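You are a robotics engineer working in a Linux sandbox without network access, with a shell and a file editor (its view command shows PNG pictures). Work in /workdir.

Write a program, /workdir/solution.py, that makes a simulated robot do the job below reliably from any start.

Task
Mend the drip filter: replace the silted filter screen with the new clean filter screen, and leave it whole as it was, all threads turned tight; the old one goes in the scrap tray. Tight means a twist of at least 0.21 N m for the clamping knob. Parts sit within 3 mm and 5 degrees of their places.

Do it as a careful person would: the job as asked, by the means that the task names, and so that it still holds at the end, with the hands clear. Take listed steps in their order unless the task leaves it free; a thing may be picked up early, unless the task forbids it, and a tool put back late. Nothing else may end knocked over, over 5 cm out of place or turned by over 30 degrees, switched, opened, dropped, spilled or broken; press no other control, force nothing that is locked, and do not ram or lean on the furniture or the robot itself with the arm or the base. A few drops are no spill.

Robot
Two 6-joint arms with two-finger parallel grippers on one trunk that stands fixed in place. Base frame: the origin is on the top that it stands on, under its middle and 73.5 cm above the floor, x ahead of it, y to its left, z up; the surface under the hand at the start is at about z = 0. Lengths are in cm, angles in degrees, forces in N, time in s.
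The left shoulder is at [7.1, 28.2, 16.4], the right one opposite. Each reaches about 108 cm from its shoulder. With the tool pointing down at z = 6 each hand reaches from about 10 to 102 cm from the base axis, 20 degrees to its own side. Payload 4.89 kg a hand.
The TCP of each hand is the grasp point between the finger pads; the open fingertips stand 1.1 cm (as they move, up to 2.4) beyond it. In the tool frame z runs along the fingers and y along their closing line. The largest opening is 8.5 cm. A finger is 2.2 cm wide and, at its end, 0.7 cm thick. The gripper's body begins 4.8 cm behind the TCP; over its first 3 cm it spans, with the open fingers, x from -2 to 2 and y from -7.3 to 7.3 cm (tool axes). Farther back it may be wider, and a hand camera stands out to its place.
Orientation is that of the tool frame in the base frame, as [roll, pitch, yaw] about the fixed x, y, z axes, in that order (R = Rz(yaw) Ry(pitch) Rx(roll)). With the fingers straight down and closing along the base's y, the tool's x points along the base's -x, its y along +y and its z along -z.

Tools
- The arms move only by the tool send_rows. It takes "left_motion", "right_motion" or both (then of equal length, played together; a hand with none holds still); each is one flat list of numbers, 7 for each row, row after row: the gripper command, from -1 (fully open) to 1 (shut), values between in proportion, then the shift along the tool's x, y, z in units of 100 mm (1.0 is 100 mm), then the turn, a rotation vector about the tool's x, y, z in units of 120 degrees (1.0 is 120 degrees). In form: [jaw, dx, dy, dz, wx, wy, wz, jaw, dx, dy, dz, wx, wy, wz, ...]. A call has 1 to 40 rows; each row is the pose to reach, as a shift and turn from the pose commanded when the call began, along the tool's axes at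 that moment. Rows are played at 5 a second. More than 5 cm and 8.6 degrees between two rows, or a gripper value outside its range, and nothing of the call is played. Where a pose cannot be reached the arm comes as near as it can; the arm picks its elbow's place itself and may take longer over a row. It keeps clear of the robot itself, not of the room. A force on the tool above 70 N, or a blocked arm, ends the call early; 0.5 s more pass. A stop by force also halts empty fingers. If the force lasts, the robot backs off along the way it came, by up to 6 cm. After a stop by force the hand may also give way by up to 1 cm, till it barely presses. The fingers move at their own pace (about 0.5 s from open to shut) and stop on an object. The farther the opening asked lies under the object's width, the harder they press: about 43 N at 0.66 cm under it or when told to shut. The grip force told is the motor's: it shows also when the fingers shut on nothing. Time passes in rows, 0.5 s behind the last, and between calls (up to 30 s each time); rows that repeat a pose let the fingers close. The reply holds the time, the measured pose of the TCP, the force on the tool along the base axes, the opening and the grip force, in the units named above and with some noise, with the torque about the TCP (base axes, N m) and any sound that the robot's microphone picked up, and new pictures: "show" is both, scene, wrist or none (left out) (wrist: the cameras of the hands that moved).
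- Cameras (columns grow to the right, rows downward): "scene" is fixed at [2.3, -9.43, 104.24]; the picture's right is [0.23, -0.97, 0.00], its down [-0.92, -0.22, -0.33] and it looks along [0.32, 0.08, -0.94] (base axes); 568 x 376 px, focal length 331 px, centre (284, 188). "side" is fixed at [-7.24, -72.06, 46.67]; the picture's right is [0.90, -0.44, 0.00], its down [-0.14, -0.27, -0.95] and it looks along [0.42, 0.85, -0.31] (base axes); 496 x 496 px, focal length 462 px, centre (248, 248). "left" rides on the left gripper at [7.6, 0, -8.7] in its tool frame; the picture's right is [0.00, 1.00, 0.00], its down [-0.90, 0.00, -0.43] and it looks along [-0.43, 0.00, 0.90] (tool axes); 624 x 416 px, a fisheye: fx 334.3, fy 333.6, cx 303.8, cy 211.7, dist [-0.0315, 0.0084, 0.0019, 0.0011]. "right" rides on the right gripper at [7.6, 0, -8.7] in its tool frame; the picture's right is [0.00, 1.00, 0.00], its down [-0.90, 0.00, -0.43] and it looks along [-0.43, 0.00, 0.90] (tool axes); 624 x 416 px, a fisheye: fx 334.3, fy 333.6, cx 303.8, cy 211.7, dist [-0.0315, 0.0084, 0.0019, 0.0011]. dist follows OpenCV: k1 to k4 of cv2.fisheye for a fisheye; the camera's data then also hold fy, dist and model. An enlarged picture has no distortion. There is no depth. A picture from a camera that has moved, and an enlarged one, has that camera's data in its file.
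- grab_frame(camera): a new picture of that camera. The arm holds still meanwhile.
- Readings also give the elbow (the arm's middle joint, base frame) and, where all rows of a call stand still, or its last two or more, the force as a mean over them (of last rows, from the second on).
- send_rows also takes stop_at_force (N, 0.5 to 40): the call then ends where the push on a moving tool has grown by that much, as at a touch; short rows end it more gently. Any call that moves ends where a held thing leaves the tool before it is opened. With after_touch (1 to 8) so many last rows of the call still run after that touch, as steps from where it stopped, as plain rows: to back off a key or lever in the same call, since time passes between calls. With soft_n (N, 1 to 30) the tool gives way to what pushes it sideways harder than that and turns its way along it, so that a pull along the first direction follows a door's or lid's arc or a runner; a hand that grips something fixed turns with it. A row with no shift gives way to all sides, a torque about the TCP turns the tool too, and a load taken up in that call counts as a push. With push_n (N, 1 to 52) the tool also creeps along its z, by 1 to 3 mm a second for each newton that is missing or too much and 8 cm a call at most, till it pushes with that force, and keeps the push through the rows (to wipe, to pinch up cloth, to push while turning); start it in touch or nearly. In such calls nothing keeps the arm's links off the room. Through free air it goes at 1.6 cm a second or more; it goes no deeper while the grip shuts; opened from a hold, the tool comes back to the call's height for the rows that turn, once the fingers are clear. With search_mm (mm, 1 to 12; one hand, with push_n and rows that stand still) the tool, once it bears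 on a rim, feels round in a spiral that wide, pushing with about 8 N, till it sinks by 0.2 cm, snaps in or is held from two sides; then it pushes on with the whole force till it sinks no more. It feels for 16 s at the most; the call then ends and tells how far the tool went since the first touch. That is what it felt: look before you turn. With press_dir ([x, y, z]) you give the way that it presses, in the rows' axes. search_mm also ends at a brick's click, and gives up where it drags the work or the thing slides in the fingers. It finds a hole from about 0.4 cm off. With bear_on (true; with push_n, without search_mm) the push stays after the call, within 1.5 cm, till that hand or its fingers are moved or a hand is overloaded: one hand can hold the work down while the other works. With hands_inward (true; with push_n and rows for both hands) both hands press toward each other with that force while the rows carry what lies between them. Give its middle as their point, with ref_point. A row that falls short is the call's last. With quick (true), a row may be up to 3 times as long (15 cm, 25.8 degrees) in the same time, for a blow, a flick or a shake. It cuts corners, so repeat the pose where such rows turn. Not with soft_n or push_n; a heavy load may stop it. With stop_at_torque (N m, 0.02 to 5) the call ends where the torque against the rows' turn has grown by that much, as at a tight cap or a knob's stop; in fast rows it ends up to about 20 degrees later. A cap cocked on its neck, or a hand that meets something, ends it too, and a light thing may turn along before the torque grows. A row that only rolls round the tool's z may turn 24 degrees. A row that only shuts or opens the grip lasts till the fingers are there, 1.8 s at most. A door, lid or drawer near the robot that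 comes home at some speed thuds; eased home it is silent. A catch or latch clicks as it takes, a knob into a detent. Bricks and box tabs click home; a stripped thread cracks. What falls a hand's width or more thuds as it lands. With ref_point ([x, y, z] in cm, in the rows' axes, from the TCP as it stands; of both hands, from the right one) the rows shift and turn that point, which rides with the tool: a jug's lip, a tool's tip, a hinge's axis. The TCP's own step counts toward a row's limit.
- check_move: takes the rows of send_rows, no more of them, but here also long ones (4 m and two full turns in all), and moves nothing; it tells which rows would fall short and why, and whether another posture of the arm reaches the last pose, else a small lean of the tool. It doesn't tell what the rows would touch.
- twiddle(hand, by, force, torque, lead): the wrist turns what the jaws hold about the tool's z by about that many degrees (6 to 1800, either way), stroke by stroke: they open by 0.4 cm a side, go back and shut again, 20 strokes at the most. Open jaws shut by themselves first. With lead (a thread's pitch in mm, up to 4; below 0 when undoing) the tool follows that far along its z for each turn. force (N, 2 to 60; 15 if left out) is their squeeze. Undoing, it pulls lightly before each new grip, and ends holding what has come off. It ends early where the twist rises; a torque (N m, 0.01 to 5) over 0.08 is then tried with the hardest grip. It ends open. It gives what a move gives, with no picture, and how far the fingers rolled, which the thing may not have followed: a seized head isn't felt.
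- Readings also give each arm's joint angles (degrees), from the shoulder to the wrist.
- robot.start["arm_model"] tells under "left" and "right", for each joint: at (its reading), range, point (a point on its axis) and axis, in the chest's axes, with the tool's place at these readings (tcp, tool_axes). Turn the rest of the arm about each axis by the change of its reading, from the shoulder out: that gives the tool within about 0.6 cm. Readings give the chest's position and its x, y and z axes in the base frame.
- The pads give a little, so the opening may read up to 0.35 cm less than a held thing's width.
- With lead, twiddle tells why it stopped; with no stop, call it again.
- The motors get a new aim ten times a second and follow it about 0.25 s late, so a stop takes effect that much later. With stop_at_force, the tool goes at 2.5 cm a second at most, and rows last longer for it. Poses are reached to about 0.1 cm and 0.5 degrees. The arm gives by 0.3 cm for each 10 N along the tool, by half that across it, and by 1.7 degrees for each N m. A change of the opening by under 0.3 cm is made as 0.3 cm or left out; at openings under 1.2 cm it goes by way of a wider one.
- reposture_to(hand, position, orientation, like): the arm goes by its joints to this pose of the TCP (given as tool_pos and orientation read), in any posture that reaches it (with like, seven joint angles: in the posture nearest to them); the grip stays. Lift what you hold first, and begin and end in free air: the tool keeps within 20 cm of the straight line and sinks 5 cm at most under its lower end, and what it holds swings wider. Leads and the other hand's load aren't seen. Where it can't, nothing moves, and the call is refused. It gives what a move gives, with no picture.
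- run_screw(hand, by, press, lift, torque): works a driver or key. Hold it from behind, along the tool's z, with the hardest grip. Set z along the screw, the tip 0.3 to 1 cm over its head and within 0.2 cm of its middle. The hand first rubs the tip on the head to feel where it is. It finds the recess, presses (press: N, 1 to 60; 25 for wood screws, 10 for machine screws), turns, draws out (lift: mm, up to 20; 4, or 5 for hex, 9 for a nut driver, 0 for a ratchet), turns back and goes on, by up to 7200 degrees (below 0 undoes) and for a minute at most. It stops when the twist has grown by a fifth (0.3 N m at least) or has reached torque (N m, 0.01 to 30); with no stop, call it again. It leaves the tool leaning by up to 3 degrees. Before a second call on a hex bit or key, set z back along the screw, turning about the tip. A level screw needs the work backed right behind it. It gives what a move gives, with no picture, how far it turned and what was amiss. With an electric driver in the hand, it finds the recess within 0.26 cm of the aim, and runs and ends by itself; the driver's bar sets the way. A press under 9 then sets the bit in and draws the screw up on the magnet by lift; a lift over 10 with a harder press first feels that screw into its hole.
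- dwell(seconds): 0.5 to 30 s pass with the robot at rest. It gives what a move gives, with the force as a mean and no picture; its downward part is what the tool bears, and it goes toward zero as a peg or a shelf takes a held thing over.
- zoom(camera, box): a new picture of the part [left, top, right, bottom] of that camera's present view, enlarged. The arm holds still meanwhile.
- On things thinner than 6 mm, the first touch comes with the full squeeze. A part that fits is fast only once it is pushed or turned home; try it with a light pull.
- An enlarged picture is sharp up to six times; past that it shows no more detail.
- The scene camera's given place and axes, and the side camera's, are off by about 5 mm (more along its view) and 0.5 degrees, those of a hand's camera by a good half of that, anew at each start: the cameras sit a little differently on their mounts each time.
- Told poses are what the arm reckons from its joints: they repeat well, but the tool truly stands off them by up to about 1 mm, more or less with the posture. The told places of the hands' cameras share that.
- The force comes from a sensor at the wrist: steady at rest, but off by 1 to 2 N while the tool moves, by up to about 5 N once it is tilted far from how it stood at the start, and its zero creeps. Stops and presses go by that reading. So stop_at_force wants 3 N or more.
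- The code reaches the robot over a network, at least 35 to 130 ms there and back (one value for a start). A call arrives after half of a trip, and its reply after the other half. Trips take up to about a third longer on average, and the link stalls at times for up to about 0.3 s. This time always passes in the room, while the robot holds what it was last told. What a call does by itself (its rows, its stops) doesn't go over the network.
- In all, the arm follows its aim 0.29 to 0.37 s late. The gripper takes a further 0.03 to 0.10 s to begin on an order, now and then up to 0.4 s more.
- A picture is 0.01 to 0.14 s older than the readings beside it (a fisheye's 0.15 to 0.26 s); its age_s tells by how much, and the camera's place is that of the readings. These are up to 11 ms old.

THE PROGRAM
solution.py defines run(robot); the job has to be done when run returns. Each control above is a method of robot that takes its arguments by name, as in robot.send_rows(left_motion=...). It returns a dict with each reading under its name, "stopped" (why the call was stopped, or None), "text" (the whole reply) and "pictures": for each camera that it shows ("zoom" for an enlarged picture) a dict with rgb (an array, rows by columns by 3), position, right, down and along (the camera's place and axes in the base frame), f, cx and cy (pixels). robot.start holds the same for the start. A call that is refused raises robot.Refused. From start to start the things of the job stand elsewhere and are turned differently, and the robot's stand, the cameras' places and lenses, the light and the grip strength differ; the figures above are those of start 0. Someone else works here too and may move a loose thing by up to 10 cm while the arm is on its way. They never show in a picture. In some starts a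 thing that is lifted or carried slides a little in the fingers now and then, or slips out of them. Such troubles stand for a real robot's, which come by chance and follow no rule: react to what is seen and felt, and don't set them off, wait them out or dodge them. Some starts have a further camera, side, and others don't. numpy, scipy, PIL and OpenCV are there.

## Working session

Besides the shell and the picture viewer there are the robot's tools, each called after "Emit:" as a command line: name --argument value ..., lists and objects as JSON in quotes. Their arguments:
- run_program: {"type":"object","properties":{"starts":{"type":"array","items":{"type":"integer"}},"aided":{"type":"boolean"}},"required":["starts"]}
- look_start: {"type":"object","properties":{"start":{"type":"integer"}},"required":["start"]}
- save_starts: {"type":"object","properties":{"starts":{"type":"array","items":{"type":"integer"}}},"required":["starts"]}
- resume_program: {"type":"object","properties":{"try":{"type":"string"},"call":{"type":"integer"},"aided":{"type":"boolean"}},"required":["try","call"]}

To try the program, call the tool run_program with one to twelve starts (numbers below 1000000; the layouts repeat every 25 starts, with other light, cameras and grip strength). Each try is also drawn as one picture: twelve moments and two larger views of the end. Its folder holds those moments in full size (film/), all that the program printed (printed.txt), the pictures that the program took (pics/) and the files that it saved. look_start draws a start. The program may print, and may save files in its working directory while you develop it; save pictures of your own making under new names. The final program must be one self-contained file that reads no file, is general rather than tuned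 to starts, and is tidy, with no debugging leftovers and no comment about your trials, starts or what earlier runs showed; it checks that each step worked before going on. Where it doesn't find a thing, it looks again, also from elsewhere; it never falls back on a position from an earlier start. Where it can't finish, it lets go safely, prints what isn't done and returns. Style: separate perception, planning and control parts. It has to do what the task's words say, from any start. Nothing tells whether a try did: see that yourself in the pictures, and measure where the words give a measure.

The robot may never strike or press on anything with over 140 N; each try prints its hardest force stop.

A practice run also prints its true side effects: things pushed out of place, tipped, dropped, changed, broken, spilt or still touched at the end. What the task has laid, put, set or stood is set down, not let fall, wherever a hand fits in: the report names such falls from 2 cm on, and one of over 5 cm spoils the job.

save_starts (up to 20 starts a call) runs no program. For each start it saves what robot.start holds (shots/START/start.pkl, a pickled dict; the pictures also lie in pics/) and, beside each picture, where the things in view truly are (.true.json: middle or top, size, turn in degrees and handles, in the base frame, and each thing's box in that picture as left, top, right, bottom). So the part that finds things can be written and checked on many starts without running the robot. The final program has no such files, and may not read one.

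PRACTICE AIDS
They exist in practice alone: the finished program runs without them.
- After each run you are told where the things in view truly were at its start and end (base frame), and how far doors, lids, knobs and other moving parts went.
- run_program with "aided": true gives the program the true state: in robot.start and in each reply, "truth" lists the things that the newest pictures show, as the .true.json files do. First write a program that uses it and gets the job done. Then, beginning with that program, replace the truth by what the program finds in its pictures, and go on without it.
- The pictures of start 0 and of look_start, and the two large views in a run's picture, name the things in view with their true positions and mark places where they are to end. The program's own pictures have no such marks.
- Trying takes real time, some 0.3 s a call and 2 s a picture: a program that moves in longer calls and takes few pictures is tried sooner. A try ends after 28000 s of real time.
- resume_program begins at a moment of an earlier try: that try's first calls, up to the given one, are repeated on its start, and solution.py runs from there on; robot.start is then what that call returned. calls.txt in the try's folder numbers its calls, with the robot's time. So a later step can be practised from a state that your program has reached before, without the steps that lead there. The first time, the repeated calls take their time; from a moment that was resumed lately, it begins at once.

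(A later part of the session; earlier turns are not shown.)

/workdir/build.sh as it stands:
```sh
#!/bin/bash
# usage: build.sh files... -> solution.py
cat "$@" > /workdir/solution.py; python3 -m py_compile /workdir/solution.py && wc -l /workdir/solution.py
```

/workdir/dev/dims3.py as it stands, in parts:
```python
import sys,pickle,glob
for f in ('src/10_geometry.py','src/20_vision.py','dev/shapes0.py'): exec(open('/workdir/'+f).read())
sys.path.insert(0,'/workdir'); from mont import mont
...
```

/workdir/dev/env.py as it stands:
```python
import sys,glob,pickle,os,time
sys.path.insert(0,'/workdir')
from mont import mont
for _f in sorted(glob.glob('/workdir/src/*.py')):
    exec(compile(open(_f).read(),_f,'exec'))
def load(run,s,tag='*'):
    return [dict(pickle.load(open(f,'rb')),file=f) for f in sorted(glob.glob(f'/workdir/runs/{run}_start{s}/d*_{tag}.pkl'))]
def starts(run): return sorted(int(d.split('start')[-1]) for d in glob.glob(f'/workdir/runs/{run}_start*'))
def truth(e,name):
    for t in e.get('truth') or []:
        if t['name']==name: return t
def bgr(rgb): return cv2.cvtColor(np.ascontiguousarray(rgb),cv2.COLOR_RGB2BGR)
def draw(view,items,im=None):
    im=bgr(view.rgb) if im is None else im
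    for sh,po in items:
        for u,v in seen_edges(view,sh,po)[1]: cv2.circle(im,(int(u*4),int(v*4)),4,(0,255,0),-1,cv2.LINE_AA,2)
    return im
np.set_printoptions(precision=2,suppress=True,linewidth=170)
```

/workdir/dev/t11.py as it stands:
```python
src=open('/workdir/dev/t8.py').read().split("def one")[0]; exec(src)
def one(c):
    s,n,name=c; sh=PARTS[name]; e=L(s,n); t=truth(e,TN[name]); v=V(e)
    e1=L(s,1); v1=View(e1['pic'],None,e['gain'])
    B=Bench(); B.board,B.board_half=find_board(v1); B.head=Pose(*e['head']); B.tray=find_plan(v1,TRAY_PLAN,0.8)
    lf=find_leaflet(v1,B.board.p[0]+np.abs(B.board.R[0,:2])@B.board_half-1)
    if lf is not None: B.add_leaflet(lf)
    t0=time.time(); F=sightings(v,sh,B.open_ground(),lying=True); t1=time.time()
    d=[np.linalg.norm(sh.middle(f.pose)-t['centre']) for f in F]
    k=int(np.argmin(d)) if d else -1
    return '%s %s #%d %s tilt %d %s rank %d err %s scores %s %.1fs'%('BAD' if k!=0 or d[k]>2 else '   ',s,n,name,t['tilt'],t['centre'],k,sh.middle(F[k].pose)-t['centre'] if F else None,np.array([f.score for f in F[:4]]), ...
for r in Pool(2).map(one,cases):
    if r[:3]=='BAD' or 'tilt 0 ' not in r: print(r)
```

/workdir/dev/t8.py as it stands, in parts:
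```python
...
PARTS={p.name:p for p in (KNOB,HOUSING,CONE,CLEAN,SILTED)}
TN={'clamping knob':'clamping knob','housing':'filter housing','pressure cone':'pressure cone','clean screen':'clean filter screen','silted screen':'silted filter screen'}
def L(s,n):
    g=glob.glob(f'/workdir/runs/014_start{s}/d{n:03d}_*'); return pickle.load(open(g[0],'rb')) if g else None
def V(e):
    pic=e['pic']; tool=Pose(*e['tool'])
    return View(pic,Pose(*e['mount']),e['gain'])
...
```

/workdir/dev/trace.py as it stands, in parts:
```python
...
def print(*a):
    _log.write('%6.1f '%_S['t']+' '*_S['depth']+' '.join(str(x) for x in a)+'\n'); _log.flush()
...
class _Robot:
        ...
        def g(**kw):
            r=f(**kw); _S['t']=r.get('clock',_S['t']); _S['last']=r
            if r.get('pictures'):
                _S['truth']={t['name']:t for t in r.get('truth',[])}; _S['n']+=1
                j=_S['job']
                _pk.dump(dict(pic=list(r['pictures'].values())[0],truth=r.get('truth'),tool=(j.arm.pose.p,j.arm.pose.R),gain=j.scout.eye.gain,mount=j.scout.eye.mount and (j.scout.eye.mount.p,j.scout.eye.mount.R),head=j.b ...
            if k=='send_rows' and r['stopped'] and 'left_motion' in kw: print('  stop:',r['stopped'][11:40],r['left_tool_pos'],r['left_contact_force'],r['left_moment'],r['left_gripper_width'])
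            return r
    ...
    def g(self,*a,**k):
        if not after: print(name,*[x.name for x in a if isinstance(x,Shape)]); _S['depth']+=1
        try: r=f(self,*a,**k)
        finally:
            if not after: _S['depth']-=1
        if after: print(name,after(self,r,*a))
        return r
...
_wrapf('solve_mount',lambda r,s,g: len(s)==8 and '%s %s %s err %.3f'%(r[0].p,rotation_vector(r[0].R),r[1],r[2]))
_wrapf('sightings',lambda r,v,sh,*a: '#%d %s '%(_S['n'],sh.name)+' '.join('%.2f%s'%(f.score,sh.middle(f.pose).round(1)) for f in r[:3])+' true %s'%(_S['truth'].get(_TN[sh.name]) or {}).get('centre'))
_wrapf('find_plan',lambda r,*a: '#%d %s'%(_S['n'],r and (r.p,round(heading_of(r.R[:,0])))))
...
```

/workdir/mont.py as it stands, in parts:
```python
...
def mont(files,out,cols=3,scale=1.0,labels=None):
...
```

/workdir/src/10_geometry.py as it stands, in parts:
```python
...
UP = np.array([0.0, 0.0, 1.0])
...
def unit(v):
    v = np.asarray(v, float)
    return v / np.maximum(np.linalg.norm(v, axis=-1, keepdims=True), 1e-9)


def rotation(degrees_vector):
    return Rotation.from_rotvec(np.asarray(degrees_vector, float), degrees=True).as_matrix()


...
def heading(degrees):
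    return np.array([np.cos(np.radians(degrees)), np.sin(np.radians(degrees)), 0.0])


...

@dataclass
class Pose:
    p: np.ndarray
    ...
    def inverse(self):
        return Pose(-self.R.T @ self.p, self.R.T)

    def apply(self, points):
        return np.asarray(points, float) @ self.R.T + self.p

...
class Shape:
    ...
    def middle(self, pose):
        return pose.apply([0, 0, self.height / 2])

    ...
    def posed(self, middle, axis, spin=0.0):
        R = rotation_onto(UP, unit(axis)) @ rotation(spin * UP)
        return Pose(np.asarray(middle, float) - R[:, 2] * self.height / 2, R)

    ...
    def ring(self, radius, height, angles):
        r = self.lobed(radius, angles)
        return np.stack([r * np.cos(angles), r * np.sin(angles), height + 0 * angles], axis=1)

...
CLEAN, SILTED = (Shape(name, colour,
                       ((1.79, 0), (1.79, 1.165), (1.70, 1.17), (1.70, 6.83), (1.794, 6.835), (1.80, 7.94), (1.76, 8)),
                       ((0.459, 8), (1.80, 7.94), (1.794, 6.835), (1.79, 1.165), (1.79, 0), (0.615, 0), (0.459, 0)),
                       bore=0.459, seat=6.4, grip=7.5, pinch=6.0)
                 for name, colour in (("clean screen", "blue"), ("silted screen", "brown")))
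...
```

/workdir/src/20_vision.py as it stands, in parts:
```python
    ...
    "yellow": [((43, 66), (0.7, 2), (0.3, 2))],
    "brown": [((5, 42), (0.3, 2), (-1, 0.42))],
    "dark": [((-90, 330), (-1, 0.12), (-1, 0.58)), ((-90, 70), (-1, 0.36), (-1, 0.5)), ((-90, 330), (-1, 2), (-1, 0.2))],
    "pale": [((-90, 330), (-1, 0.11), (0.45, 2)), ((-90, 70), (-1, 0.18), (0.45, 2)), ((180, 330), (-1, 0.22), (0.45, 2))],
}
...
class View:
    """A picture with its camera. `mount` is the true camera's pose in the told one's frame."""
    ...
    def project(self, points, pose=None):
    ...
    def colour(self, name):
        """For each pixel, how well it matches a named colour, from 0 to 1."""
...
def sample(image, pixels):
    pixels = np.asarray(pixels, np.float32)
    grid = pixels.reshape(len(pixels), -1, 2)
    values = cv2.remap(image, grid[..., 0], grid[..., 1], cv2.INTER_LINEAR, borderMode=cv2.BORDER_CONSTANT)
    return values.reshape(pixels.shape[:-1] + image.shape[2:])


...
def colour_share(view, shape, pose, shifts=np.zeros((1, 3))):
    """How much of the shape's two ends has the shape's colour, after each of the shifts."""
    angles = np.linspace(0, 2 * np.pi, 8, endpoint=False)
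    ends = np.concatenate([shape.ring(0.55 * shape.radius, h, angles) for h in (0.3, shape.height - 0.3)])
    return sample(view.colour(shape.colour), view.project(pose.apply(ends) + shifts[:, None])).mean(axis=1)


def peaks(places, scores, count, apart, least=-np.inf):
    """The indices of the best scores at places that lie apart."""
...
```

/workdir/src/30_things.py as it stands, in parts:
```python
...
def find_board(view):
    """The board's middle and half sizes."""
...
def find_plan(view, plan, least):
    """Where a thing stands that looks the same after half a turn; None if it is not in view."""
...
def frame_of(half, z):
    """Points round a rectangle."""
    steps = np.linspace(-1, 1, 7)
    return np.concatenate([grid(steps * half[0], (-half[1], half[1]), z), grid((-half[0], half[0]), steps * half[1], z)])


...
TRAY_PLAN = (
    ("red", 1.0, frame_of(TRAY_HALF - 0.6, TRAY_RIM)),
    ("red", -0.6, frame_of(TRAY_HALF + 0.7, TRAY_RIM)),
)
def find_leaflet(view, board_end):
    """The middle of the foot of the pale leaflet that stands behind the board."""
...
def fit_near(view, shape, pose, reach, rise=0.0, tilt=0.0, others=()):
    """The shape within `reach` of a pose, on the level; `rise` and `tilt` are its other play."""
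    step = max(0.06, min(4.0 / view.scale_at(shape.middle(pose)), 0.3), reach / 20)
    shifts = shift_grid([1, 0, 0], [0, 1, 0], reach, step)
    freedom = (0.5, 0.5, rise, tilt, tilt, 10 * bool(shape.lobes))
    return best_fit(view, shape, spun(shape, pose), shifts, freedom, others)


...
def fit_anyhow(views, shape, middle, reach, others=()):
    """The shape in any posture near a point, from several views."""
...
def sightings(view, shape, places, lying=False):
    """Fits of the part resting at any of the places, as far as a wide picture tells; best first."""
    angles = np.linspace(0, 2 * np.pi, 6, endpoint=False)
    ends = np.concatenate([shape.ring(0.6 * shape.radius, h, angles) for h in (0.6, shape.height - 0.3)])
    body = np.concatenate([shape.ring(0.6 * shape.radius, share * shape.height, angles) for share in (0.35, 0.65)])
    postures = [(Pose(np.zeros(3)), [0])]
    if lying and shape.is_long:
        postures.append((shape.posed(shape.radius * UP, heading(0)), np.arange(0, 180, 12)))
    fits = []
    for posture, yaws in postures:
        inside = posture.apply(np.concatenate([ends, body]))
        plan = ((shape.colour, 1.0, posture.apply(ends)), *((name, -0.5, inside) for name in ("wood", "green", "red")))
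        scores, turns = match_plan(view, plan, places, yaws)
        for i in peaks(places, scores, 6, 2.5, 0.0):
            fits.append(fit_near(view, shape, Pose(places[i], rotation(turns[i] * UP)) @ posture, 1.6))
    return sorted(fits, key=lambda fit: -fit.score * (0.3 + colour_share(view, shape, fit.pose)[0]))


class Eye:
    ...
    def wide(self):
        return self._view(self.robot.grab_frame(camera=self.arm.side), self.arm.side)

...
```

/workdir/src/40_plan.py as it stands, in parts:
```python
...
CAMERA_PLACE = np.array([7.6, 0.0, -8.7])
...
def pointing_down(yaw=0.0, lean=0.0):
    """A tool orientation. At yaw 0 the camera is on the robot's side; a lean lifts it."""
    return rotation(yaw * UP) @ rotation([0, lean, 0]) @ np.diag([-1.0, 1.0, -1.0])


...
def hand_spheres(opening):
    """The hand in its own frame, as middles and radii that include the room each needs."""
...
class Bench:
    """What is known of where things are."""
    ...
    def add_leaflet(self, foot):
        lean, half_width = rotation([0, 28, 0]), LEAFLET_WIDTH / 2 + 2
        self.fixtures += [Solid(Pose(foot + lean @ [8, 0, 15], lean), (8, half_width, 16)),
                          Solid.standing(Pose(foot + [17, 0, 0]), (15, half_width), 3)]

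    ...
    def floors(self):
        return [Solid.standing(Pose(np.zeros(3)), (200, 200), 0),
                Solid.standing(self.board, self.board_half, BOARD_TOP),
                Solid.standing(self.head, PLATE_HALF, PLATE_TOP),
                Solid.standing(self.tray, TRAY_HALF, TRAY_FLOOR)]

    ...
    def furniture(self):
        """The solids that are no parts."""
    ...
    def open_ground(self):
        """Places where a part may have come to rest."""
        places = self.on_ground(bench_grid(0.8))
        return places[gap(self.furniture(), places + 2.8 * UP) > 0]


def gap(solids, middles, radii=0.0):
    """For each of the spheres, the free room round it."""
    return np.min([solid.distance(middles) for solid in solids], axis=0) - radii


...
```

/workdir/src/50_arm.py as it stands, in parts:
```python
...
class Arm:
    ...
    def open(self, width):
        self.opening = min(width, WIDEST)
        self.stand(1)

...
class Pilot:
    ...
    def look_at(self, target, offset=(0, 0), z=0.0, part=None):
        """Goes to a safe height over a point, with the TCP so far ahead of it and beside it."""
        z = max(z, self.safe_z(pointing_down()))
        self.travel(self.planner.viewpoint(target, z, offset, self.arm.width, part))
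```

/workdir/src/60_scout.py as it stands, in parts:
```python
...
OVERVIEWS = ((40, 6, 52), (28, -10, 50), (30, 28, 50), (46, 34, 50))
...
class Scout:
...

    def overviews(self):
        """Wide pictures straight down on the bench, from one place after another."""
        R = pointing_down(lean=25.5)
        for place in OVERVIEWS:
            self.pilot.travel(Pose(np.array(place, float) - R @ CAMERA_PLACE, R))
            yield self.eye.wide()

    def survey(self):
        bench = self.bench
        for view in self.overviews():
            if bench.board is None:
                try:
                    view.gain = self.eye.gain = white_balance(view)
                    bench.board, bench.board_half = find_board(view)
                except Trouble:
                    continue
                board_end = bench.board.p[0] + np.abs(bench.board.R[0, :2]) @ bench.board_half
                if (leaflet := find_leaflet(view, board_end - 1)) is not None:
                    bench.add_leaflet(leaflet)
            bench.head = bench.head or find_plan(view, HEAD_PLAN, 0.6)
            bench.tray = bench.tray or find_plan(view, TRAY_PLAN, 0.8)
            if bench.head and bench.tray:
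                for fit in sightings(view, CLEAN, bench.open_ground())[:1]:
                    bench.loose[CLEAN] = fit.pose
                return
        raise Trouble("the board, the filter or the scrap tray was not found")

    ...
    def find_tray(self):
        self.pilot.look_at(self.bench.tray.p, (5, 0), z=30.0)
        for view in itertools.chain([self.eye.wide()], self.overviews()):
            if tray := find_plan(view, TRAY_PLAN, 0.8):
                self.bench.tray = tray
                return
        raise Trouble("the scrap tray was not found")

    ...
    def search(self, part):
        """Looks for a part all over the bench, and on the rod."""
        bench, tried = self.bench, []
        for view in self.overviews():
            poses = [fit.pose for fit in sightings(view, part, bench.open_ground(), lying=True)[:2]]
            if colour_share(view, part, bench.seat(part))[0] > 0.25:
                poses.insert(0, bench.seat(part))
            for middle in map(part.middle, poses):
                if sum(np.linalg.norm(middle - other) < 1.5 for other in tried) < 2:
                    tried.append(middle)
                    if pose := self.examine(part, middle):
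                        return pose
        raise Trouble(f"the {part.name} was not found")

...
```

```bash
cd /workdir; cat dev/t8.py; time python3 dev/t11.py 2>&1 | cut -c1-200
```

```text
exec(open('/workdir/dev/env.py').read())
import re
from multiprocessing import Pool
PARTS={p.name:p for p in (KNOB,HOUSING,CONE,CLEAN,SILTED)}
TN={'clamping knob':'clamping knob','housing':'filter housing','pressure cone':'pressure cone','clean screen':'clean filter screen','silted screen':'silted filter screen'}
def L(s,n):
    g=glob.glob(f'/workdir/runs/014_start{s}/d{n:03d}_*'); return pickle.load(open(g[0],'rb')) if g else None
def V(e):
    pic=e['pic']; tool=Pose(*e['tool'])
    return View(pic,Pose(*e['mount']),e['gain'])
cases=[]
for s in starts('014'):
    for l in open(f'/workdir/runs/014_start{s}/log.txt'):
        m=re.search(r'DROP (.*) mode.*#(\d+) ',l)
        if m: cases.append((s,int(m.group(2)),m.group(1)))
def one(c):
    s,n,name=c; sh=PARTS[name]
    es=[L(s,n+k) for k in (1,2,3)]
    if None in es or 'zoom' not in glob.glob(f'/workdir/runs/014_start{s}/d{n+3:03d}_*')[0]: return
    t=truth(es[0],TN[name])
    if not t: return
    rng=np.random.default_rng(n+s)
    mid=np.array(t['centre'])+rng.uniform(-1,1,3)*[.7,.7,2 if sh.is_long else 0.8]
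    vs=[V(e) for e in es]; t0=time.time()
    f=fit_anyhow(vs,sh,mid,1.8)
    g=refine(vs,sh,sh.flipped(f.pose),(1,1,1,20,20,15*bool(sh.lobes)))
    err=sh.middle(f.pose)-t['centre']
    bad=np.abs(err).max()>0.3 or abs(f.pose.tilt-t['tilt'])>4
    im=np.hstack([cv2.resize(draw(v,[(sh,f.pose)]),(320,320),interpolation=cv2.INTER_AREA) for v in vs[1:]])
    return '%s %s #%d %s sc %.2f ev %.0f flip %.0f tilt %.0f/%d hd %.0f err %s %.1fs'%('BAD' if bad else '   ',s,n,name,f.score,f.evidence,g.evidence,f.pose.tilt,t['tilt'],heading_of(f.pose.axis),err,time.time()-t0),im,bad or 20<t['tilt']<160
if __name__=='__main__':
    R=[r for r in Pool(2).map(one,cases) if r]
    for r in R: print(r[0])
    S=[r for r in R if r[2]]
    mont([r[1] for r in S],'/workdir/v/a.png',3,1.0,[r[0][:24] for r in S])
    1 #13 clean screen tilt 90 [27.4, 28.6, 2.6] rank 0 err [ 0.   -0.37  0.1 ] scores [0.72 0.34 0.33 0.26] 1.8s
BAD 1 #27 housing tilt 90 [23.4, 2.9, 3.7] rank 4 err [29.77 22.27 -0.89] scores [0.38 0.38 0.29 0.22] 1.8s
    1 #34 pressure cone tilt 153 [52.9, 0.4, 1.2] rank 0 err [ 0.36 -0.24 -0.4 ] scores [0.57 0.56 0.56] 0.3s
    1 #41 silted screen tilt 180 [45.6, -22.3, 5.3] rank 0 err [-0.06 -0.17  0.  ] scores [0.74 0.28 0.19 0.16] 1.9s
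BAD 3 #20 clamping knob tilt 180 [43.7, 27.0, 1.7] rank 1 err [-0.08 -0.2  -0.  ] scores [0.89 0.89 0.22 0.22] 0.5s
BAD 3 #27 housing tilt 90 [39.6, -11.1, 3.7] rank 10 err [18.81 -3.1   1.45] scores [0.4  0.4  0.36 0.36] 1.7s
BAD 3 #34 pressure cone tilt 180 [42.5, 35.3, 1.7] rank 1 err [-0.02  0.5  -0.  ] scores [0.52 0.52] 0.3s
    6 #13 clean screen tilt 90 [55.8, 13.4, 1.7] rank 0 err [-0.52 -0.36  0.1 ] scores [0.48 0.38 0.33 0.28] 1.8s
    6 #20 clamping knob tilt 90 [39.8, 24.8, 2.5] rank 0 err [ 0.43 -0.17 -0.8 ] scores [0.42 0.17 0.32] 0.4s
BAD 6 #27 housing tilt 0 [40.1, 11.6, 6.1] rank 10 err [20.95 15.95 -0.95] scores [0.27 0.24 0.27 0.18] 1.8s
BAD 6 #41 silted screen tilt 0 [32.2, -5.1, 5.3] rank 10 err [18.24 -5.3  -1.3 ] scores [0.36 0.31 0.2  0.19] 1.8s
BAD 8 #20 clamping knob tilt 0 [42.8, -11.5, 1.7] rank 2 err [-0.1  -0.19 -0.  ] scores [0.72 0.72 0.72 0.23] 0.6s
BAD 8 #27 housing tilt 0 [20.7, -6.2, 6.1] rank 8 err [33.35 -8.62 -3.29] scores [0.41 0.4  0.4  0.39] 1.8s
BAD 8 #41 silted screen tilt 90 [38.2, -9.8, 2.6] rank 4 err [-13.98   5.45   2.3 ] scores [0.27 0.18 0.18 0.15] 1.8s
BAD 10 #13 clean screen tilt 0 [21.7, -2.1, 4.9] rank 1 err [-0.01 -0.01 -0.  ] scores [0.81 0.8  0.37 0.38] 1.7s
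BAD 10 #27 housing tilt 81 [12.3, 20.9, 3.5] rank 5 err [41.35  7.39 -0.69] scores [0.42 0.41 0.33 0.27] 1.7s
BAD 10 #40 silted screen tilt 74 [38.5, -26.8, 4.1] rank 0 err [11.98 51.47 -2.3 ] scores [0.37 0.18 0.16 0.14] 1.8s
    12 #13 clean screen tilt 90 [21.3, -13.6, 2.6] rank 0 err [0.04 0.18 0.1 ] scores [0.54 0.38 0.35 0.55] 1.9s
BAD 12 #20 clamping knob tilt 0 [44.9, 22.7, 1.7] rank 1 err [-0.14 -0.04 -0.  ] scores [0.86 0.86 0.33 0.33] 0.7s
BAD 12 #27 housing tilt 0 [27.3, 27.6, 6.1] rank 5 err [27.8  -0.27 -3.29] scores [0.3  0.29 0.27 0.2 ] 1.8s
BAD 12 #41 silted screen tilt 0 [37.1, -31.8, 7.4] rank 4 err [17.41 15.15 -5.6 ] scores [0.21 0.17 0.17 0.17] 1.9s
BAD 19 #27 housing tilt 180 [44.5, 32.9, 6.1] rank 9 err [13.33 -4.2  -3.29] scores [0.4  0.39 0.33 0.33] 1.8s
BAD 19 #41 silted screen tilt 90 [40.2, -18.7, 3.0] rank 9 err [15.33  6.3   1.  ] scores [0.29 0.23 0.23 0.19] 1.9s
BAD 20 #13 clean screen tilt 0 [20.0, 25.0, 4.9] rank 1 err [-0.12  0.   -0.  ] scores [0.86 0.85 0.34 0.32] 1.8s
real	0m32.564s
user	0m59.107s
sys	0m0.623s
```

```bash
cd /workdir; cat > dev/t12.py <<'EOF'
src=open('/workdir/dev/t8.py').read().split("def one")[0]; exec(src)
ims=[];labs=[]
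for s,n,name in [(1,27,'housing'),(6,27,'housing'),(8,41,'silted screen')]:
    sh=PARTS[name]; e=L(s,n); v=V(e)
    ims+= [bgr(v.rgb), cv2.cvtColor((v.colour(sh.colour)*255).astype(np.uint8),cv2.COLOR_GRAY2BGR)]
    labs+=['%s %s'%(s,name),sh.colour]
    e1=L(s,1); v1=View(e1['pic'],None,e['gain'])
    B=Bench(); B.board,B.board_half=find_board(v1); B.head=Pose(*e['head']); B.tray=find_plan(v1,TRAY_PLAN,0.8)
    lf=find_leaflet(v1,B.board.p[0]+np.abs(B.board.R[0,:2])@B.board_half-1); print(lf)
    if lf is not None: B.add_leaflet(lf)
    for u,w in v.project(B.open_ground()): 
        if 0<u<624 and 0<w<416: ims[-1][int(w),int(u)]=(0,0,255)
mont(ims,'/workdir/v/a.png',2,1.0,labs)
EOF
python3 dev/t12.py
```

```text
[54.66 -4.    0.  ]
[53.38 -9.    0.  ]
[54.53 -4.    0.  ]
```

View /workdir/v/a.png

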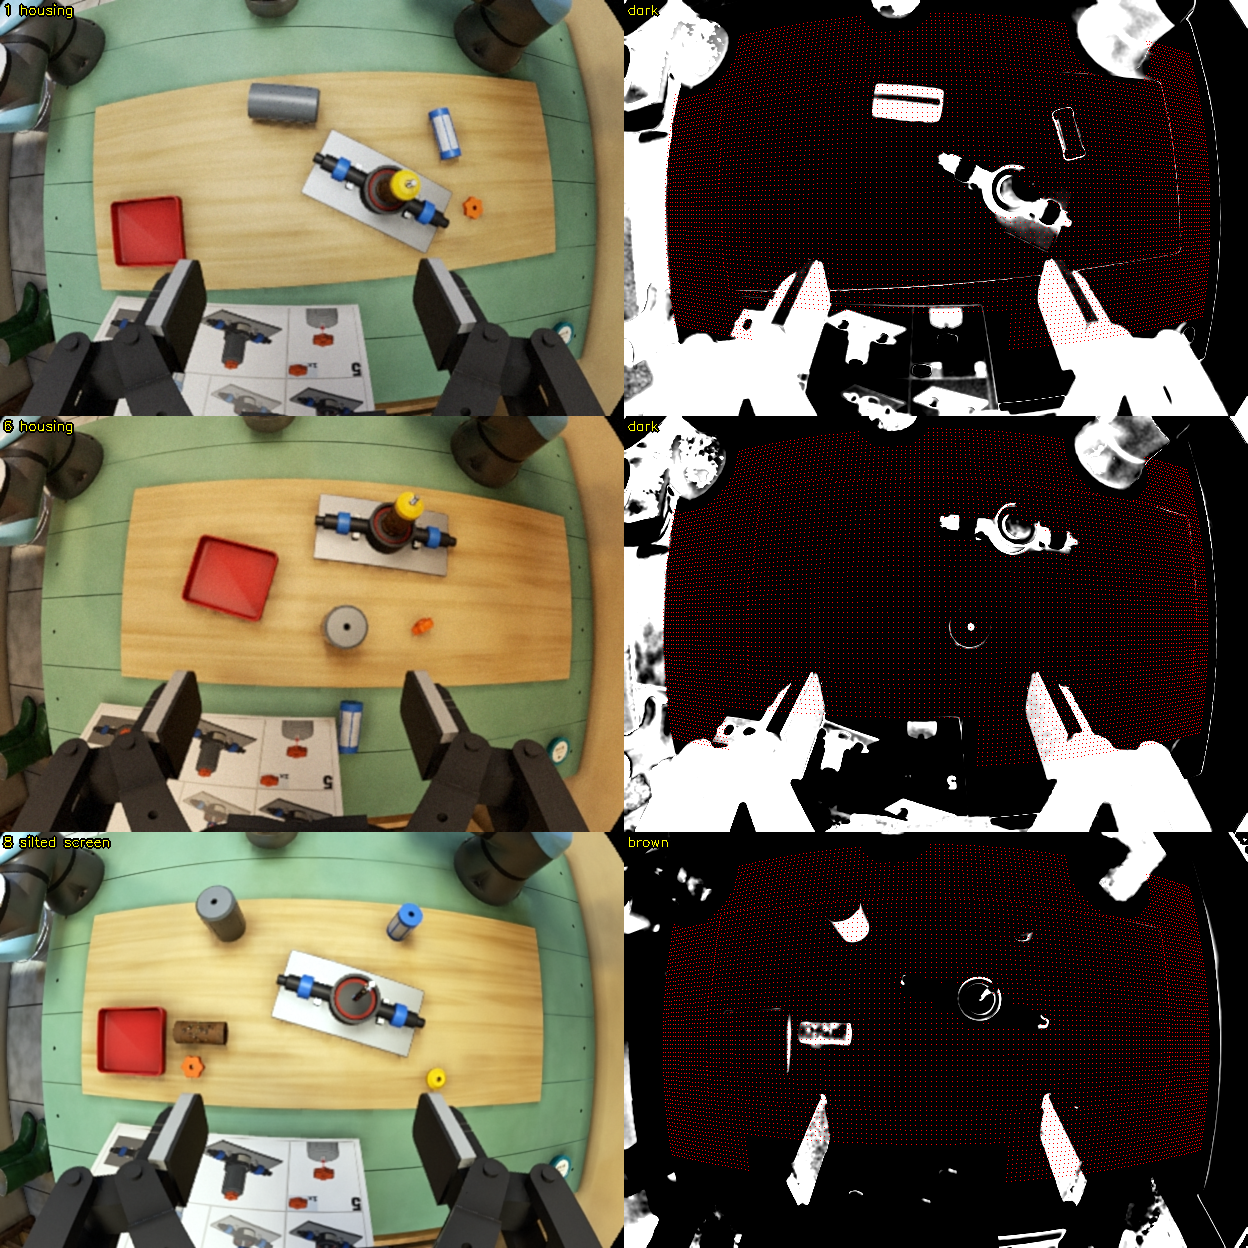

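```bash
cd /workdir; cat > dev/t13.py <<'EOF'
src=open('/workdir/dev/t8.py').read().split("def one")[0]; exec(src)
def hsv(v,px):
    c=sample(v.smooth,px)*v.gain/255
    h=cv2.cvtColor(c[None].astype(np.float32),cv2.COLOR_RGB2HSV)[0]; h[:,0]=(h[:,0]+60)%360-60
    return h
for s,n,name in cases:
    if name not in('housing','silted screen'): continue
    sh=PARTS[name]; es=[L(s,n+k) for k in (0,1,2,3)]
    if None in es: continue
    t=truth(es[1],TN[name])
    if not t: continue
    vs=[V(e) for e in es]
    f=fit_anyhow(vs[1:],sh,np.array(t['centre']),1.0)
    angles = np.linspace(0, 2 * np.pi, 8, endpoint=False)
    ends = np.concatenate([sh.ring(0.55 * sh.radius, h, angles) for h in (0.3, sh.height/2,sh.height - 0.3)])
    for v in vs[:2]:
        h=hsv(v,v.project(f.pose.apply(ends)))
        print(s,name[:4],t['tilt'],'H',np.percentile(h[:,0],[15,50,85]).round(),'S',np.percentile(h[:,1],[15,50,85]),'V',np.percentile(h[:,2],[15,50,85]),'share %.2f'%colour_share(v,sh,f.pose)[0])
EOF
python3 dev/t13.py
```

```text
1 hous 90 H [ 38.  78. 101.] S [0.02 0.03 0.23] V [0.32 0.42 0.53] share 0.95
1 hous 90 H [108. 187. 220.] S [0.02 0.05 0.09] V [0.27 0.31 0.38] share 0.95
1 silt 180 H [19. 24. 28.] S [0.58 0.8  0.89] V [0.19 0.24 0.5 ] share 0.54
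1 silt 180 H [21. 27. 28.] S [0.6  0.63 0.74] V [0.21 0.35 0.37] share 0.99
3 hous 90 H [ 42. 134. 218.] S [0.01 0.05 0.1 ] V [0.32 0.4  0.48] share 0.96
3 hous 90 H [114. 221. 226.] S [0.04 0.12 0.2 ] V [0.23 0.26 0.29] share 0.65
6 hous 0 H [209. 212. 214.] S [0.08 0.1  0.11] V [0.87 0.91 0.97] share 0.06
6 hous 0 H [111. 213. 218.] S [0.05 0.08 0.26] V [0.34 0.4  0.45] share 0.84
6 silt 0 H [11. 29. 30.] S [0.57 0.59 0.93] V [0.19 0.52 0.61] share 0.37
6 silt 0 H [25. 29. 30.] S [0.67 0.69 0.78] V [0.23 0.36 0.38] share 0.96
8 hous 0 H [ 35.  40. 218.] S [0.06 0.25 0.51] V [0.29 0.37 0.66] share 0.00
8 hous 0 H [142. 220. 222.] S [0.08 0.15 0.2 ] V [0.31 0.33 0.37] share 0.47
8 silt 90 H [26. 27. 28.] S [0.57 0.61 0.69] V [0.32 0.42 0.46] share 0.60
8 silt 90 H [25. 27. 29.] S [0.54 0.57 0.62] V [0.24 0.27 0.29] share 1.00
10 hous 81 H [ 32. 227. 233.] S [0.06 0.11 0.41] V [0.3  0.48 0.54] share 0.43
10 hous 81 H [-14. 235. 277.] S [0.03 0.05 0.09] V [0.32 0.43 0.55] share 0.72
10 silt 74 H [24. 26. 29.] S [0.61 0.65 0.7 ] V [0.38 0.47 0.52] share 0.21
10 silt 74 H [26. 27. 33.] S [0.56 0.66 0.73] V [0.29 0.36 0.4 ] share 0.84
12 hous 0 H [30. 32. 34.] S [0.05 0.17 0.42] V [0.29 0.4  0.61] share 0.36
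12 hous 0 H [27. 34. 52.] S [0.02 0.03 0.23] V [0.37 0.45 0.5 ] share 0.82
19 hous 180 H [25. 29. 30.] S [0.34 0.39 0.51] V [0.08 0.27 0.32] share 0.70
19 hous 180 H [16. 26. 31.] S [0.14 0.23 0.52] V [0.02 0.15 0.43] share 0.74
19 silt 90 H [17. 26. 27.] S [0.62 0.67 0.86] V [0.2  0.48 0.53] share 0.51
19 silt 90 H [24. 25. 26.] S [0.63 0.66 0.69] V [0.26 0.32 0.35] share 1.00
20 silt 0 H [18. 25. 27.] S [0.52 0.67 0.88] V [0.23 0.4  0.59] share 0.50
20 silt 0 H [21. 25. 26.] S [0.53 0.53 0.64] V [0.23 0.35 0.37] share 0.99
```

```bash
cd /workdir; python3 - <<'EOF'
import re
def sub(f,a,b,n=1):
    s=open(f).read(); assert s.count(a)>=1,(f,a); open(f,'w').write(s.replace(a,b) if n==0 else s.replace(a,b,n))
sub('src/20_vision.py','''    "brown": [((5, 42), (0.3, 2), (-1, 0.42))],
    "dark": [((-90, 330), (-1, 0.12), (-1, 0.58)), ((-90, 70), (-1, 0.36), (-1, 0.5)), ((-90, 330), (-1, 2), (-1, 0.2))],
''','''    "brown": [((5, 42), (0.4, 2), (-1, 0.42)), ((15, 34), (0.5, 2), (-1, 0.64))],
    "grey": [((-90, 330), (-1, 0.24), (-1, 2)), ((-90, 70), (-1, 0.5), (-1, 0.45))],
''')
sub('src/10_geometry.py','"dark"','"grey"',0)
sub('src/30_things.py','''        for i in peaks(places, scores, 6, 2.5, 0.0):
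            fits.append(fit_near(view, shape, Pose(places[i], rotation(turns[i] * UP)) @ posture, 1.6))
    return sorted(fits, key=lambda fit: -fit.score * (0.3 + colour_share(view, shape, fit.pose)[0]))
''','''        for i in peaks(places, scores, 10, 2.5, 0.0):
            fits.append(fit_near(view, shape, Pose(places[i], rotation(turns[i] * UP)) @ posture, 1.6))
    if not fits:
        return []
    merits = np.array([fit.score * (0.3 + colour_share(view, shape, fit.pose)[0]) for fit in fits])
    return [fits[i].pose for i in peaks(np.array([shape.middle(fit.pose) for fit in fits]), merits, 2, 2.0)]
''')
sub('src/30_things.py','"""Fits of the part resting at any of the places, as far as a wide picture tells; best first."""','"""The likeliest poses of the part resting at any of the places, as far as a wide picture tells."""')
sub('src/40_plan.py','''@dataclass
class Solid:''','''def past_fingers(tool, opening, points):
    """Those of the points that the hand's camera sees past the fingers."""
    middles, radii = hand_spheres(opening)
    fingers = middles[:, 2] > CAMERA_PLACE[2]
    rays = unit(tool.inverse().apply(points) - CAMERA_PLACE)
    misses = np.linalg.norm(np.cross(rays[:, None], middles[fingers] - CAMERA_PLACE), axis=-1) - radii[fingers]
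    return points[misses.min(axis=1) > 0.5]


@dataclass
class Solid:''')
sub('src/60_scout.py','''                for fit in sightings(view, CLEAN, bench.open_ground())[:1]:
                    bench.loose[CLEAN] = fit.pose
''','''                for pose in sightings(view, CLEAN, self.ground_in_sight())[:1]:
                    bench.loose[CLEAN] = pose
''')
sub('src/60_scout.py','''            poses = [fit.pose for fit in sightings(view, part, bench.open_ground(), lying=True)[:2]]
''','''            poses = sightings(view, part, self.ground_in_sight(), lying=True)
''')
sub('src/60_scout.py','''    def survey(self):''','''    def ground_in_sight(self):
        return past_fingers(self.arm.pose, self.arm.width, self.bench.open_ground())

    def survey(self):''')
sub('dev/trace.py',"""' '.join('%.2f%s'%(f.score,sh.middle(f.pose).round(1)) for f in r[:3])""","""' '.join('%s'%(sh.middle(f).round(1)) for f in r[:3])""")
EOF
cat > dev/t11.py <<'EOF'
src=open('/workdir/dev/t8.py').read().split("def one")[0]; exec(src)
def one(c):
    s,n,name=c; sh=PARTS[name]; e=L(s,n); t=truth(e,TN[name]); v=V(e)
    e1=L(s,1); v1=View(e1['pic'],None,e['gain'])
    B=Bench(); B.board,B.board_half=find_board(v1); B.head=Pose(*e['head']); B.tray=find_plan(v1,TRAY_PLAN,0.8)
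    lf=find_leaflet(v1,B.board.p[0]+np.abs(B.board.R[0,:2])@B.board_half-1)
    if lf is not None: B.add_leaflet(lf)
    t0=time.time(); F=sightings(v,sh,past_fingers(Pose(*e['tool']),8.0,B.open_ground()),lying=True); t1=time.time()
    d=[np.linalg.norm(sh.middle(f)-t['centre']) for f in F]
    k=int(np.argmin(d)) if d else -1
    return '%s %s #%d %s tilt %d %s rank %d err %s %s %.1fs'%('BAD' if k!=0 or d[k]>2 else '   ',s,n,name,t['tilt'],t['centre'],k,sh.middle(F[k])-t['centre'] if F else None,[sh.middle(f).round() for f in F],t1-t0)
for r in Pool(2).map(one,cases):
    if r[:3]=='BAD' or 'tilt 0 ' not in r: print(r)
EOF
python3 dev/t11.py | cut -c1-200
```

```text
    1 #13 clean screen tilt 90 [27.4, 28.6, 2.6] rank 0 err [-0.   -0.36  0.1 ] [array([27., 28.,  3.]), array([38., 26.,  3.])] 2.4s
    1 #27 housing tilt 90 [23.4, 2.9, 3.7] rank 0 err [ 0.58 -0.07  0.01] [array([24.,  3.,  4.]), array([57.,  9.,  3.])] 2.3s
    1 #34 pressure cone tilt 153 [52.9, 0.4, 1.2] rank 0 err [ 0.36 -0.24 -0.4 ] [array([53.,  0.,  1.])] 0.4s
    1 #41 silted screen tilt 180 [45.6, -22.3, 5.3] rank 0 err [-0.06 -0.17  0.  ] [array([ 46., -22.,   5.]), array([ 46., -24.,   3.])] 2.5s
    3 #20 clamping knob tilt 180 [43.7, 27.0, 1.7] rank 0 err [-0.08 -0.21 -0.  ] [array([44., 27.,  2.]), array([22., 50.,  2.])] 0.6s
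    3 #27 housing tilt 90 [39.6, -11.1, 3.7] rank 0 err [ 0.03 -0.13  0.01] [array([ 40., -11.,   4.]), array([ 38., -48.,   3.])] 2.4s
    3 #34 pressure cone tilt 180 [42.5, 35.3, 1.7] rank 0 err [-0.01  0.55 -0.  ] [array([42., 36.,  2.])] 0.3s
    6 #13 clean screen tilt 90 [55.8, 13.4, 1.7] rank 0 err [-0.52 -0.36  0.1 ] [array([55., 13.,  2.]), array([53., 13.,  4.])] 2.5s
    6 #20 clamping knob tilt 90 [39.8, 24.8, 2.5] rank 0 err [ 0.43 -0.17 -0.8 ] [array([40., 25.,  2.]), array([21., 46.,  2.])] 0.5s
BAD 8 #27 housing tilt 0 [20.7, -6.2, 6.1] rank 0 err [36.19  4.84 -3.29] [array([57., -1.,  3.]), array([ 27., -49.,   3.])] 2.4s
    8 #41 silted screen tilt 90 [38.2, -9.8, 2.6] rank 0 err [-0.04  0.15  0.1 ] [array([ 38., -10.,   3.]), array([ 38., -10.,   5.])] 2.4s
BAD 10 #27 housing tilt 81 [12.3, 20.9, 3.5] rank 0 err [ 25.17 -69.13  -0.69] [array([ 37., -48.,   3.]), array([ 42., -48.,   3.])] 2.4s
    10 #40 silted screen tilt 74 [38.5, -26.8, 4.1] rank 0 err [-0.51 -0.58 -1.  ] [array([ 38., -27.,   3.]), array([ 37., -22.,   3.])] 2.4s
    12 #13 clean screen tilt 90 [21.3, -13.6, 2.6] rank 0 err [0.04 0.18 0.1 ] [array([ 21., -13.,   3.]), array([31., 19.,  5.])] 2.4s
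BAD 12 #20 clamping knob tilt 0 [44.9, 22.7, 1.7] rank 1 err [-10.87 -41.05   0.4 ] [array([ 42., -20.,   2.]), array([ 34., -18.,   2.])] 0.7s
BAD 12 #41 silted screen tilt 0 [37.1, -31.8, 7.4] rank 0 err [-0.3  -2.29 -2.5 ] [array([ 37., -34.,   5.]), array([ 37., -36.,   3.])] 2.4s
BAD 19 #27 housing tilt 180 [44.5, 32.9, 6.1] rank 1 err [ 12.   -24.49  -3.29] [array([ 27., -51.,   3.]), array([56.,  8.,  3.])] 2.3s
    19 #41 silted screen tilt 90 [40.2, -18.7, 3.0] rank 0 err [0.02 0.2  0.1 ] [array([ 40., -18.,   3.]), array([46., 36.,  3.])] 2.4s
```

```bash
cd /workdir; python3 - <<'EOF'
exec(open('dev/sub.py').read()) if False else None
open('dev/sub.py','w').write('''def sub(f,a,b,n=1):
    s=open(f).read(); assert s.count(a)>=1,(f,a); open(f,'w').write(s.replace(a,b) if n==0 else s.replace(a,b,n))
''')
exec(open('dev/sub.py').read())
sub('src/30_things.py','''    postures = [(Pose(np.zeros(3)), [0])]
    if lying and shape.is_long:
        postures.append((shape.posed(shape.radius * UP, heading(0)), np.arange(0, 180, 12)))
    fits = []
    for posture, yaws in postures:
        inside = posture.apply(np.concatenate([ends, body]))
        plan = ((shape.colour, 1.0, posture.apply(ends)), *((name, -0.5, inside) for name in ("wood", "green", "red")))
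''','''    postures = [(Pose(np.zeros(3)), [0], shape.ring(shape.radius + 1.2, shape.height, angles))]
    if lying and shape.is_long:
        around = frame_of((shape.height / 2 + 1.2, shape.radius + 1.2), shape.radius)
        postures.append((shape.posed(shape.radius * UP, heading(0)), np.arange(0, 180, 12), around))
    fits = []
    for posture, yaws, around in postures:
        inside = posture.apply(np.concatenate([ends, body]))
        plan = ((shape.colour, 1.0, posture.apply(ends)), (shape.colour, -0.7, around),
                *((name, -0.5, inside) for name in ("wood", "green", "red")))
''')
EOF
python3 dev/t11.py | cut -c1-200 | grep BAD
```

```text
BAD 8 #27 housing tilt 0 [20.7, -6.2, 6.1] rank 0 err [36.19  4.84 -3.29] [array([57., -1.,  3.]), array([57.,  9.,  3.])] 2.5s
BAD 12 #20 clamping knob tilt 0 [44.9, 22.7, 1.7] rank 1 err [-10.87 -41.05   0.4 ] [array([ 42., -20.,   2.]), array([ 34., -18.,   2.])] 0.7s
BAD 12 #41 silted screen tilt 0 [37.1, -31.8, 7.4] rank 0 err [-0.3  -2.29 -2.5 ] [array([ 37., -34.,   5.]), array([ 37., -36.,   3.])] 2.6s
```

```bash
cd /workdir; cat > dev/t12.py <<'EOF'
src=open('/workdir/dev/t8.py').read().split("def one")[0]; exec(src)
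ims=[];labs=[]
for s,n,name in [(8,27,'housing'),(12,41,'silted screen')]:
    sh=PARTS[name]; e=L(s,n); v=V(e); t=truth(e,TN[name])
    e1=L(s,1); v1=View(e1['pic'],None,e['gain'])
    B=Bench(); B.board,B.board_half=find_board(v1); B.head=Pose(*e['head']); B.tray=find_plan(v1,TRAY_PLAN,0.8)
    lf=find_leaflet(v1,B.board.p[0]+np.abs(B.board.R[0,:2])@B.board_half-1); print(lf)
    if lf is not None: B.add_leaflet(lf)
    _f=fit_near
    def fit_near(v,sh,p,r):
        f=_f(v,sh,p,r); print(sh.middle(p),'->',sh.middle(f.pose),'%.2f %.2f'%(f.score,colour_share(v,sh,f.pose)[0])); return f
    F=sightings(v,sh,past_fingers(Pose(*e['tool']),8.0,B.open_ground()),lying=name!='housing')
    print('true'); g=fit_near(v,sh,sh.posed(t['centre'],UP),1.0)
    fit_near=_f
    ims+= [draw(v,[(sh,f) for f in F]+[(sh,g.pose)]), cv2.cvtColor((v.colour(sh.colour)*255).astype(np.uint8),cv2.COLOR_GRAY2BGR)]
    labs+=['%s %s'%(s,name),sh.colour]
mont(ims,'/workdir/v/a.png',2,1.0,labs)
EOF
python3 dev/t12.py | head -14
```

```text
[54.53 -4.    0.  ]
[37.6  15.2   6.55] -> [38.25 17.04  6.55] 0.26 0.88
[38.4  17.6   6.55] -> [39.06 16.74  6.55] 0.20 0.84
[36.    8.8   6.55] -> [35.82  7.34  6.55] 0.25 1.00
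[34.4   3.2   6.55] -> [34.89  4.88  6.55] 0.18 0.88
[ 25.6  -48.     5.15] -> [ 25.32 -49.56   5.15] 0.25 0.93
[35.2   5.6   6.55] -> [34.79  4.92  6.55] 0.16 0.88
[29.6   9.6   6.55] -> [29.91  8.45  6.55] 0.16 0.73
[29.6   5.6   6.55] -> [31.18  5.33  6.55] 0.22 0.58
[ 29.6  -48.     5.15] -> [ 29.31 -49.     5.15] 0.29 1.00
[ 32.8  -48.     5.15] -> [ 34.83 -49.8    5.15] 0.32 0.81
true
[20.7 -6.2  6.1] -> [20.64 -6.27  6.1 ] 0.83 0.80
[54.14 -5.    0.  ]
```

View /workdir/v/a.png

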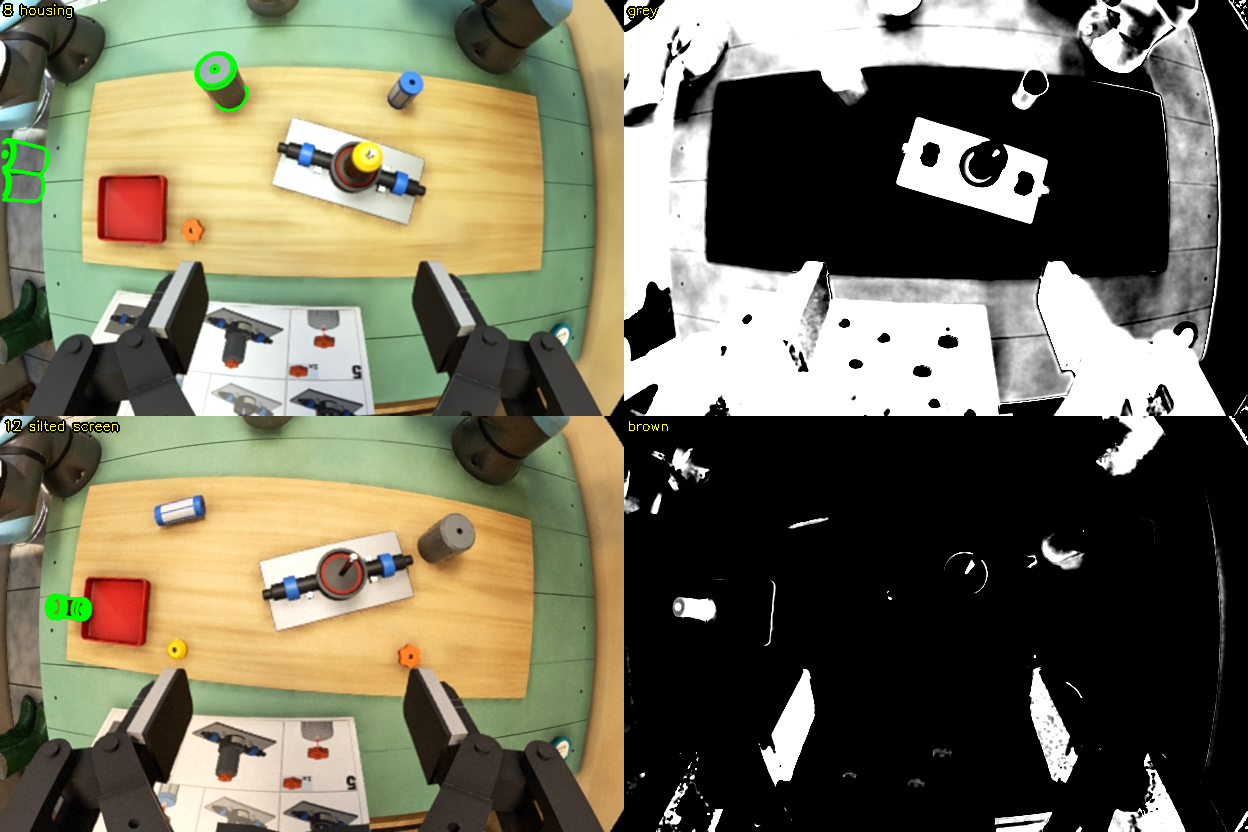

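```bash
cd /workdir; python3 - <<'EOF'
exec(open('dev/sub.py').read())
sub('src/20_vision.py','''    "grey": [((-90, 330), (-1, 0.24), (-1, 2)), ((-90, 70), (-1, 0.5), (-1, 0.45))],
''','''    "grey": [((-90, 330), (-1, 0.11), (-1, 2)), ((-90, 70), (-1, 0.24), (-1, 2)), ((180, 330), (-1, 0.26), (-1, 2)),
             ((-90, 70), (-1, 0.5), (-1, 0.45))],
''')
sub('src/30_things.py','peaks(places, scores, 10, 2.5, 0.0)','peaks(places, scores, 16, 2.5, 0.0)')
EOF
python3 dev/t11.py | cut -c1-200 | grep -E "BAD|hous"
```

```text
BAD 1 #27 housing tilt 90 [23.4, 2.9, 3.7] rank 1 err [ 0.58 -0.07  0.01] [array([ 27., -49.,   3.]), array([24.,  3.,  4.])] 3.0s
    3 #27 housing tilt 90 [39.6, -11.1, 3.7] rank 0 err [ 0.03 -0.13  0.01] [array([ 40., -11.,   4.]), array([57., -4.,  3.])] 3.0s
BAD 10 #27 housing tilt 81 [12.3, 20.9, 3.5] rank 1 err [-0.73  0.21 -0.69] [array([ 27., -48.,   3.]), array([12., 21.,  3.])] 3.0s
BAD 12 #20 clamping knob tilt 0 [44.9, 22.7, 1.7] rank 1 err [-10.87 -41.05   0.4 ] [array([ 42., -20.,   2.]), array([ 34., -18.,   2.])] 0.6s
BAD 12 #41 silted screen tilt 0 [37.1, -31.8, 7.4] rank 0 err [-0.3  -2.29 -2.5 ] [array([ 37., -34.,   5.]), array([ 37., -36.,   3.])] 3.2s
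BAD 19 #27 housing tilt 180 [44.5, 32.9, 6.1] rank 1 err [ 11.84 -35.6   -3.29] [array([ 27., -51.,   3.]), array([56., -3.,  3.])] 3.0s
```

```bash
cd /workdir; python3 - <<'EOF'
exec(open('dev/sub.py').read())
sub('src/40_plan.py','''        return places[gap(self.furniture(), places + 2.8 * UP) > 0]
''','''        return places[(gap(self.furniture(), places + 2.8 * UP) > 0) & (gap(self.floors()[1:], places) < 11)]
''')
sub('src/60_scout.py','''    def overviews(self):
        """Wide pictures straight down on the bench, from one place after another."""
        R = pointing_down(lean=25.5)
        for place in OVERVIEWS:
''','''    def overviews(self, places=OVERVIEWS):
        """Wide pictures straight down on the bench, from one place after another."""
        R = pointing_down(lean=25.5)
        for place in places:
''')
sub('src/60_scout.py','''        """Looks for a part all over the bench, and on the rod."""
        bench, tried = self.bench, []
        for view in self.overviews():
''','''        """Looks for a part on the bench and on the rod: first under the hand, then all over."""
        bench, tried = self.bench, []
        here = np.clip(self.arm.pose.p + [4, 0, 0], [28, -25, 42], [48, 40, 42])
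        for view in self.overviews((here, *OVERVIEWS)):
''')
sub('src/60_scout.py','''        self.pilot.look_at(self.bench.tray.p, (5, 0), z=30.0)
        for view in itertools.chain([self.eye.wide()], self.overviews()):
''','''        self.pilot.look_at(self.bench.tray.p, (5, 0), z=30.0)
        for view in itertools.chain([self.eye.wide()], self.overviews()):
''')
EOF
python3 dev/t11.py | cut -c1-200 | grep -E "BAD"; ./build.sh src/*.py dev/trace.py
```

```text
BAD 1 #27 housing tilt 90 [23.4, 2.9, 3.7] rank 1 err [ 0.58 -0.07  0.01] [array([57., -2.,  3.]), array([24.,  3.,  4.])] 2.9s
BAD 10 #27 housing tilt 81 [12.3, 20.9, 3.5] rank 1 err [-0.73  0.21 -0.69] [array([ 27., -48.,   3.]), array([12., 21.,  3.])] 3.0s
BAD 12 #20 clamping knob tilt 0 [44.9, 22.7, 1.7] rank 1 err [-10.87 -41.05   0.4 ] [array([ 42., -20.,   2.]), array([ 34., -18.,   2.])] 0.6s
BAD 12 #41 silted screen tilt 0 [37.1, -31.8, 7.4] rank 0 err [-0.3  -2.29 -2.5 ] [array([ 37., -34.,   5.]), array([ 37., -36.,   3.])] 3.1s
BAD 19 #27 housing tilt 180 [44.5, 32.9, 6.1] rank 1 err [ 0.02  0.14 -0.05] [array([56., -2.,  3.]), array([45., 33.,  6.])] 2.9s
1793 /workdir/solution.py
```

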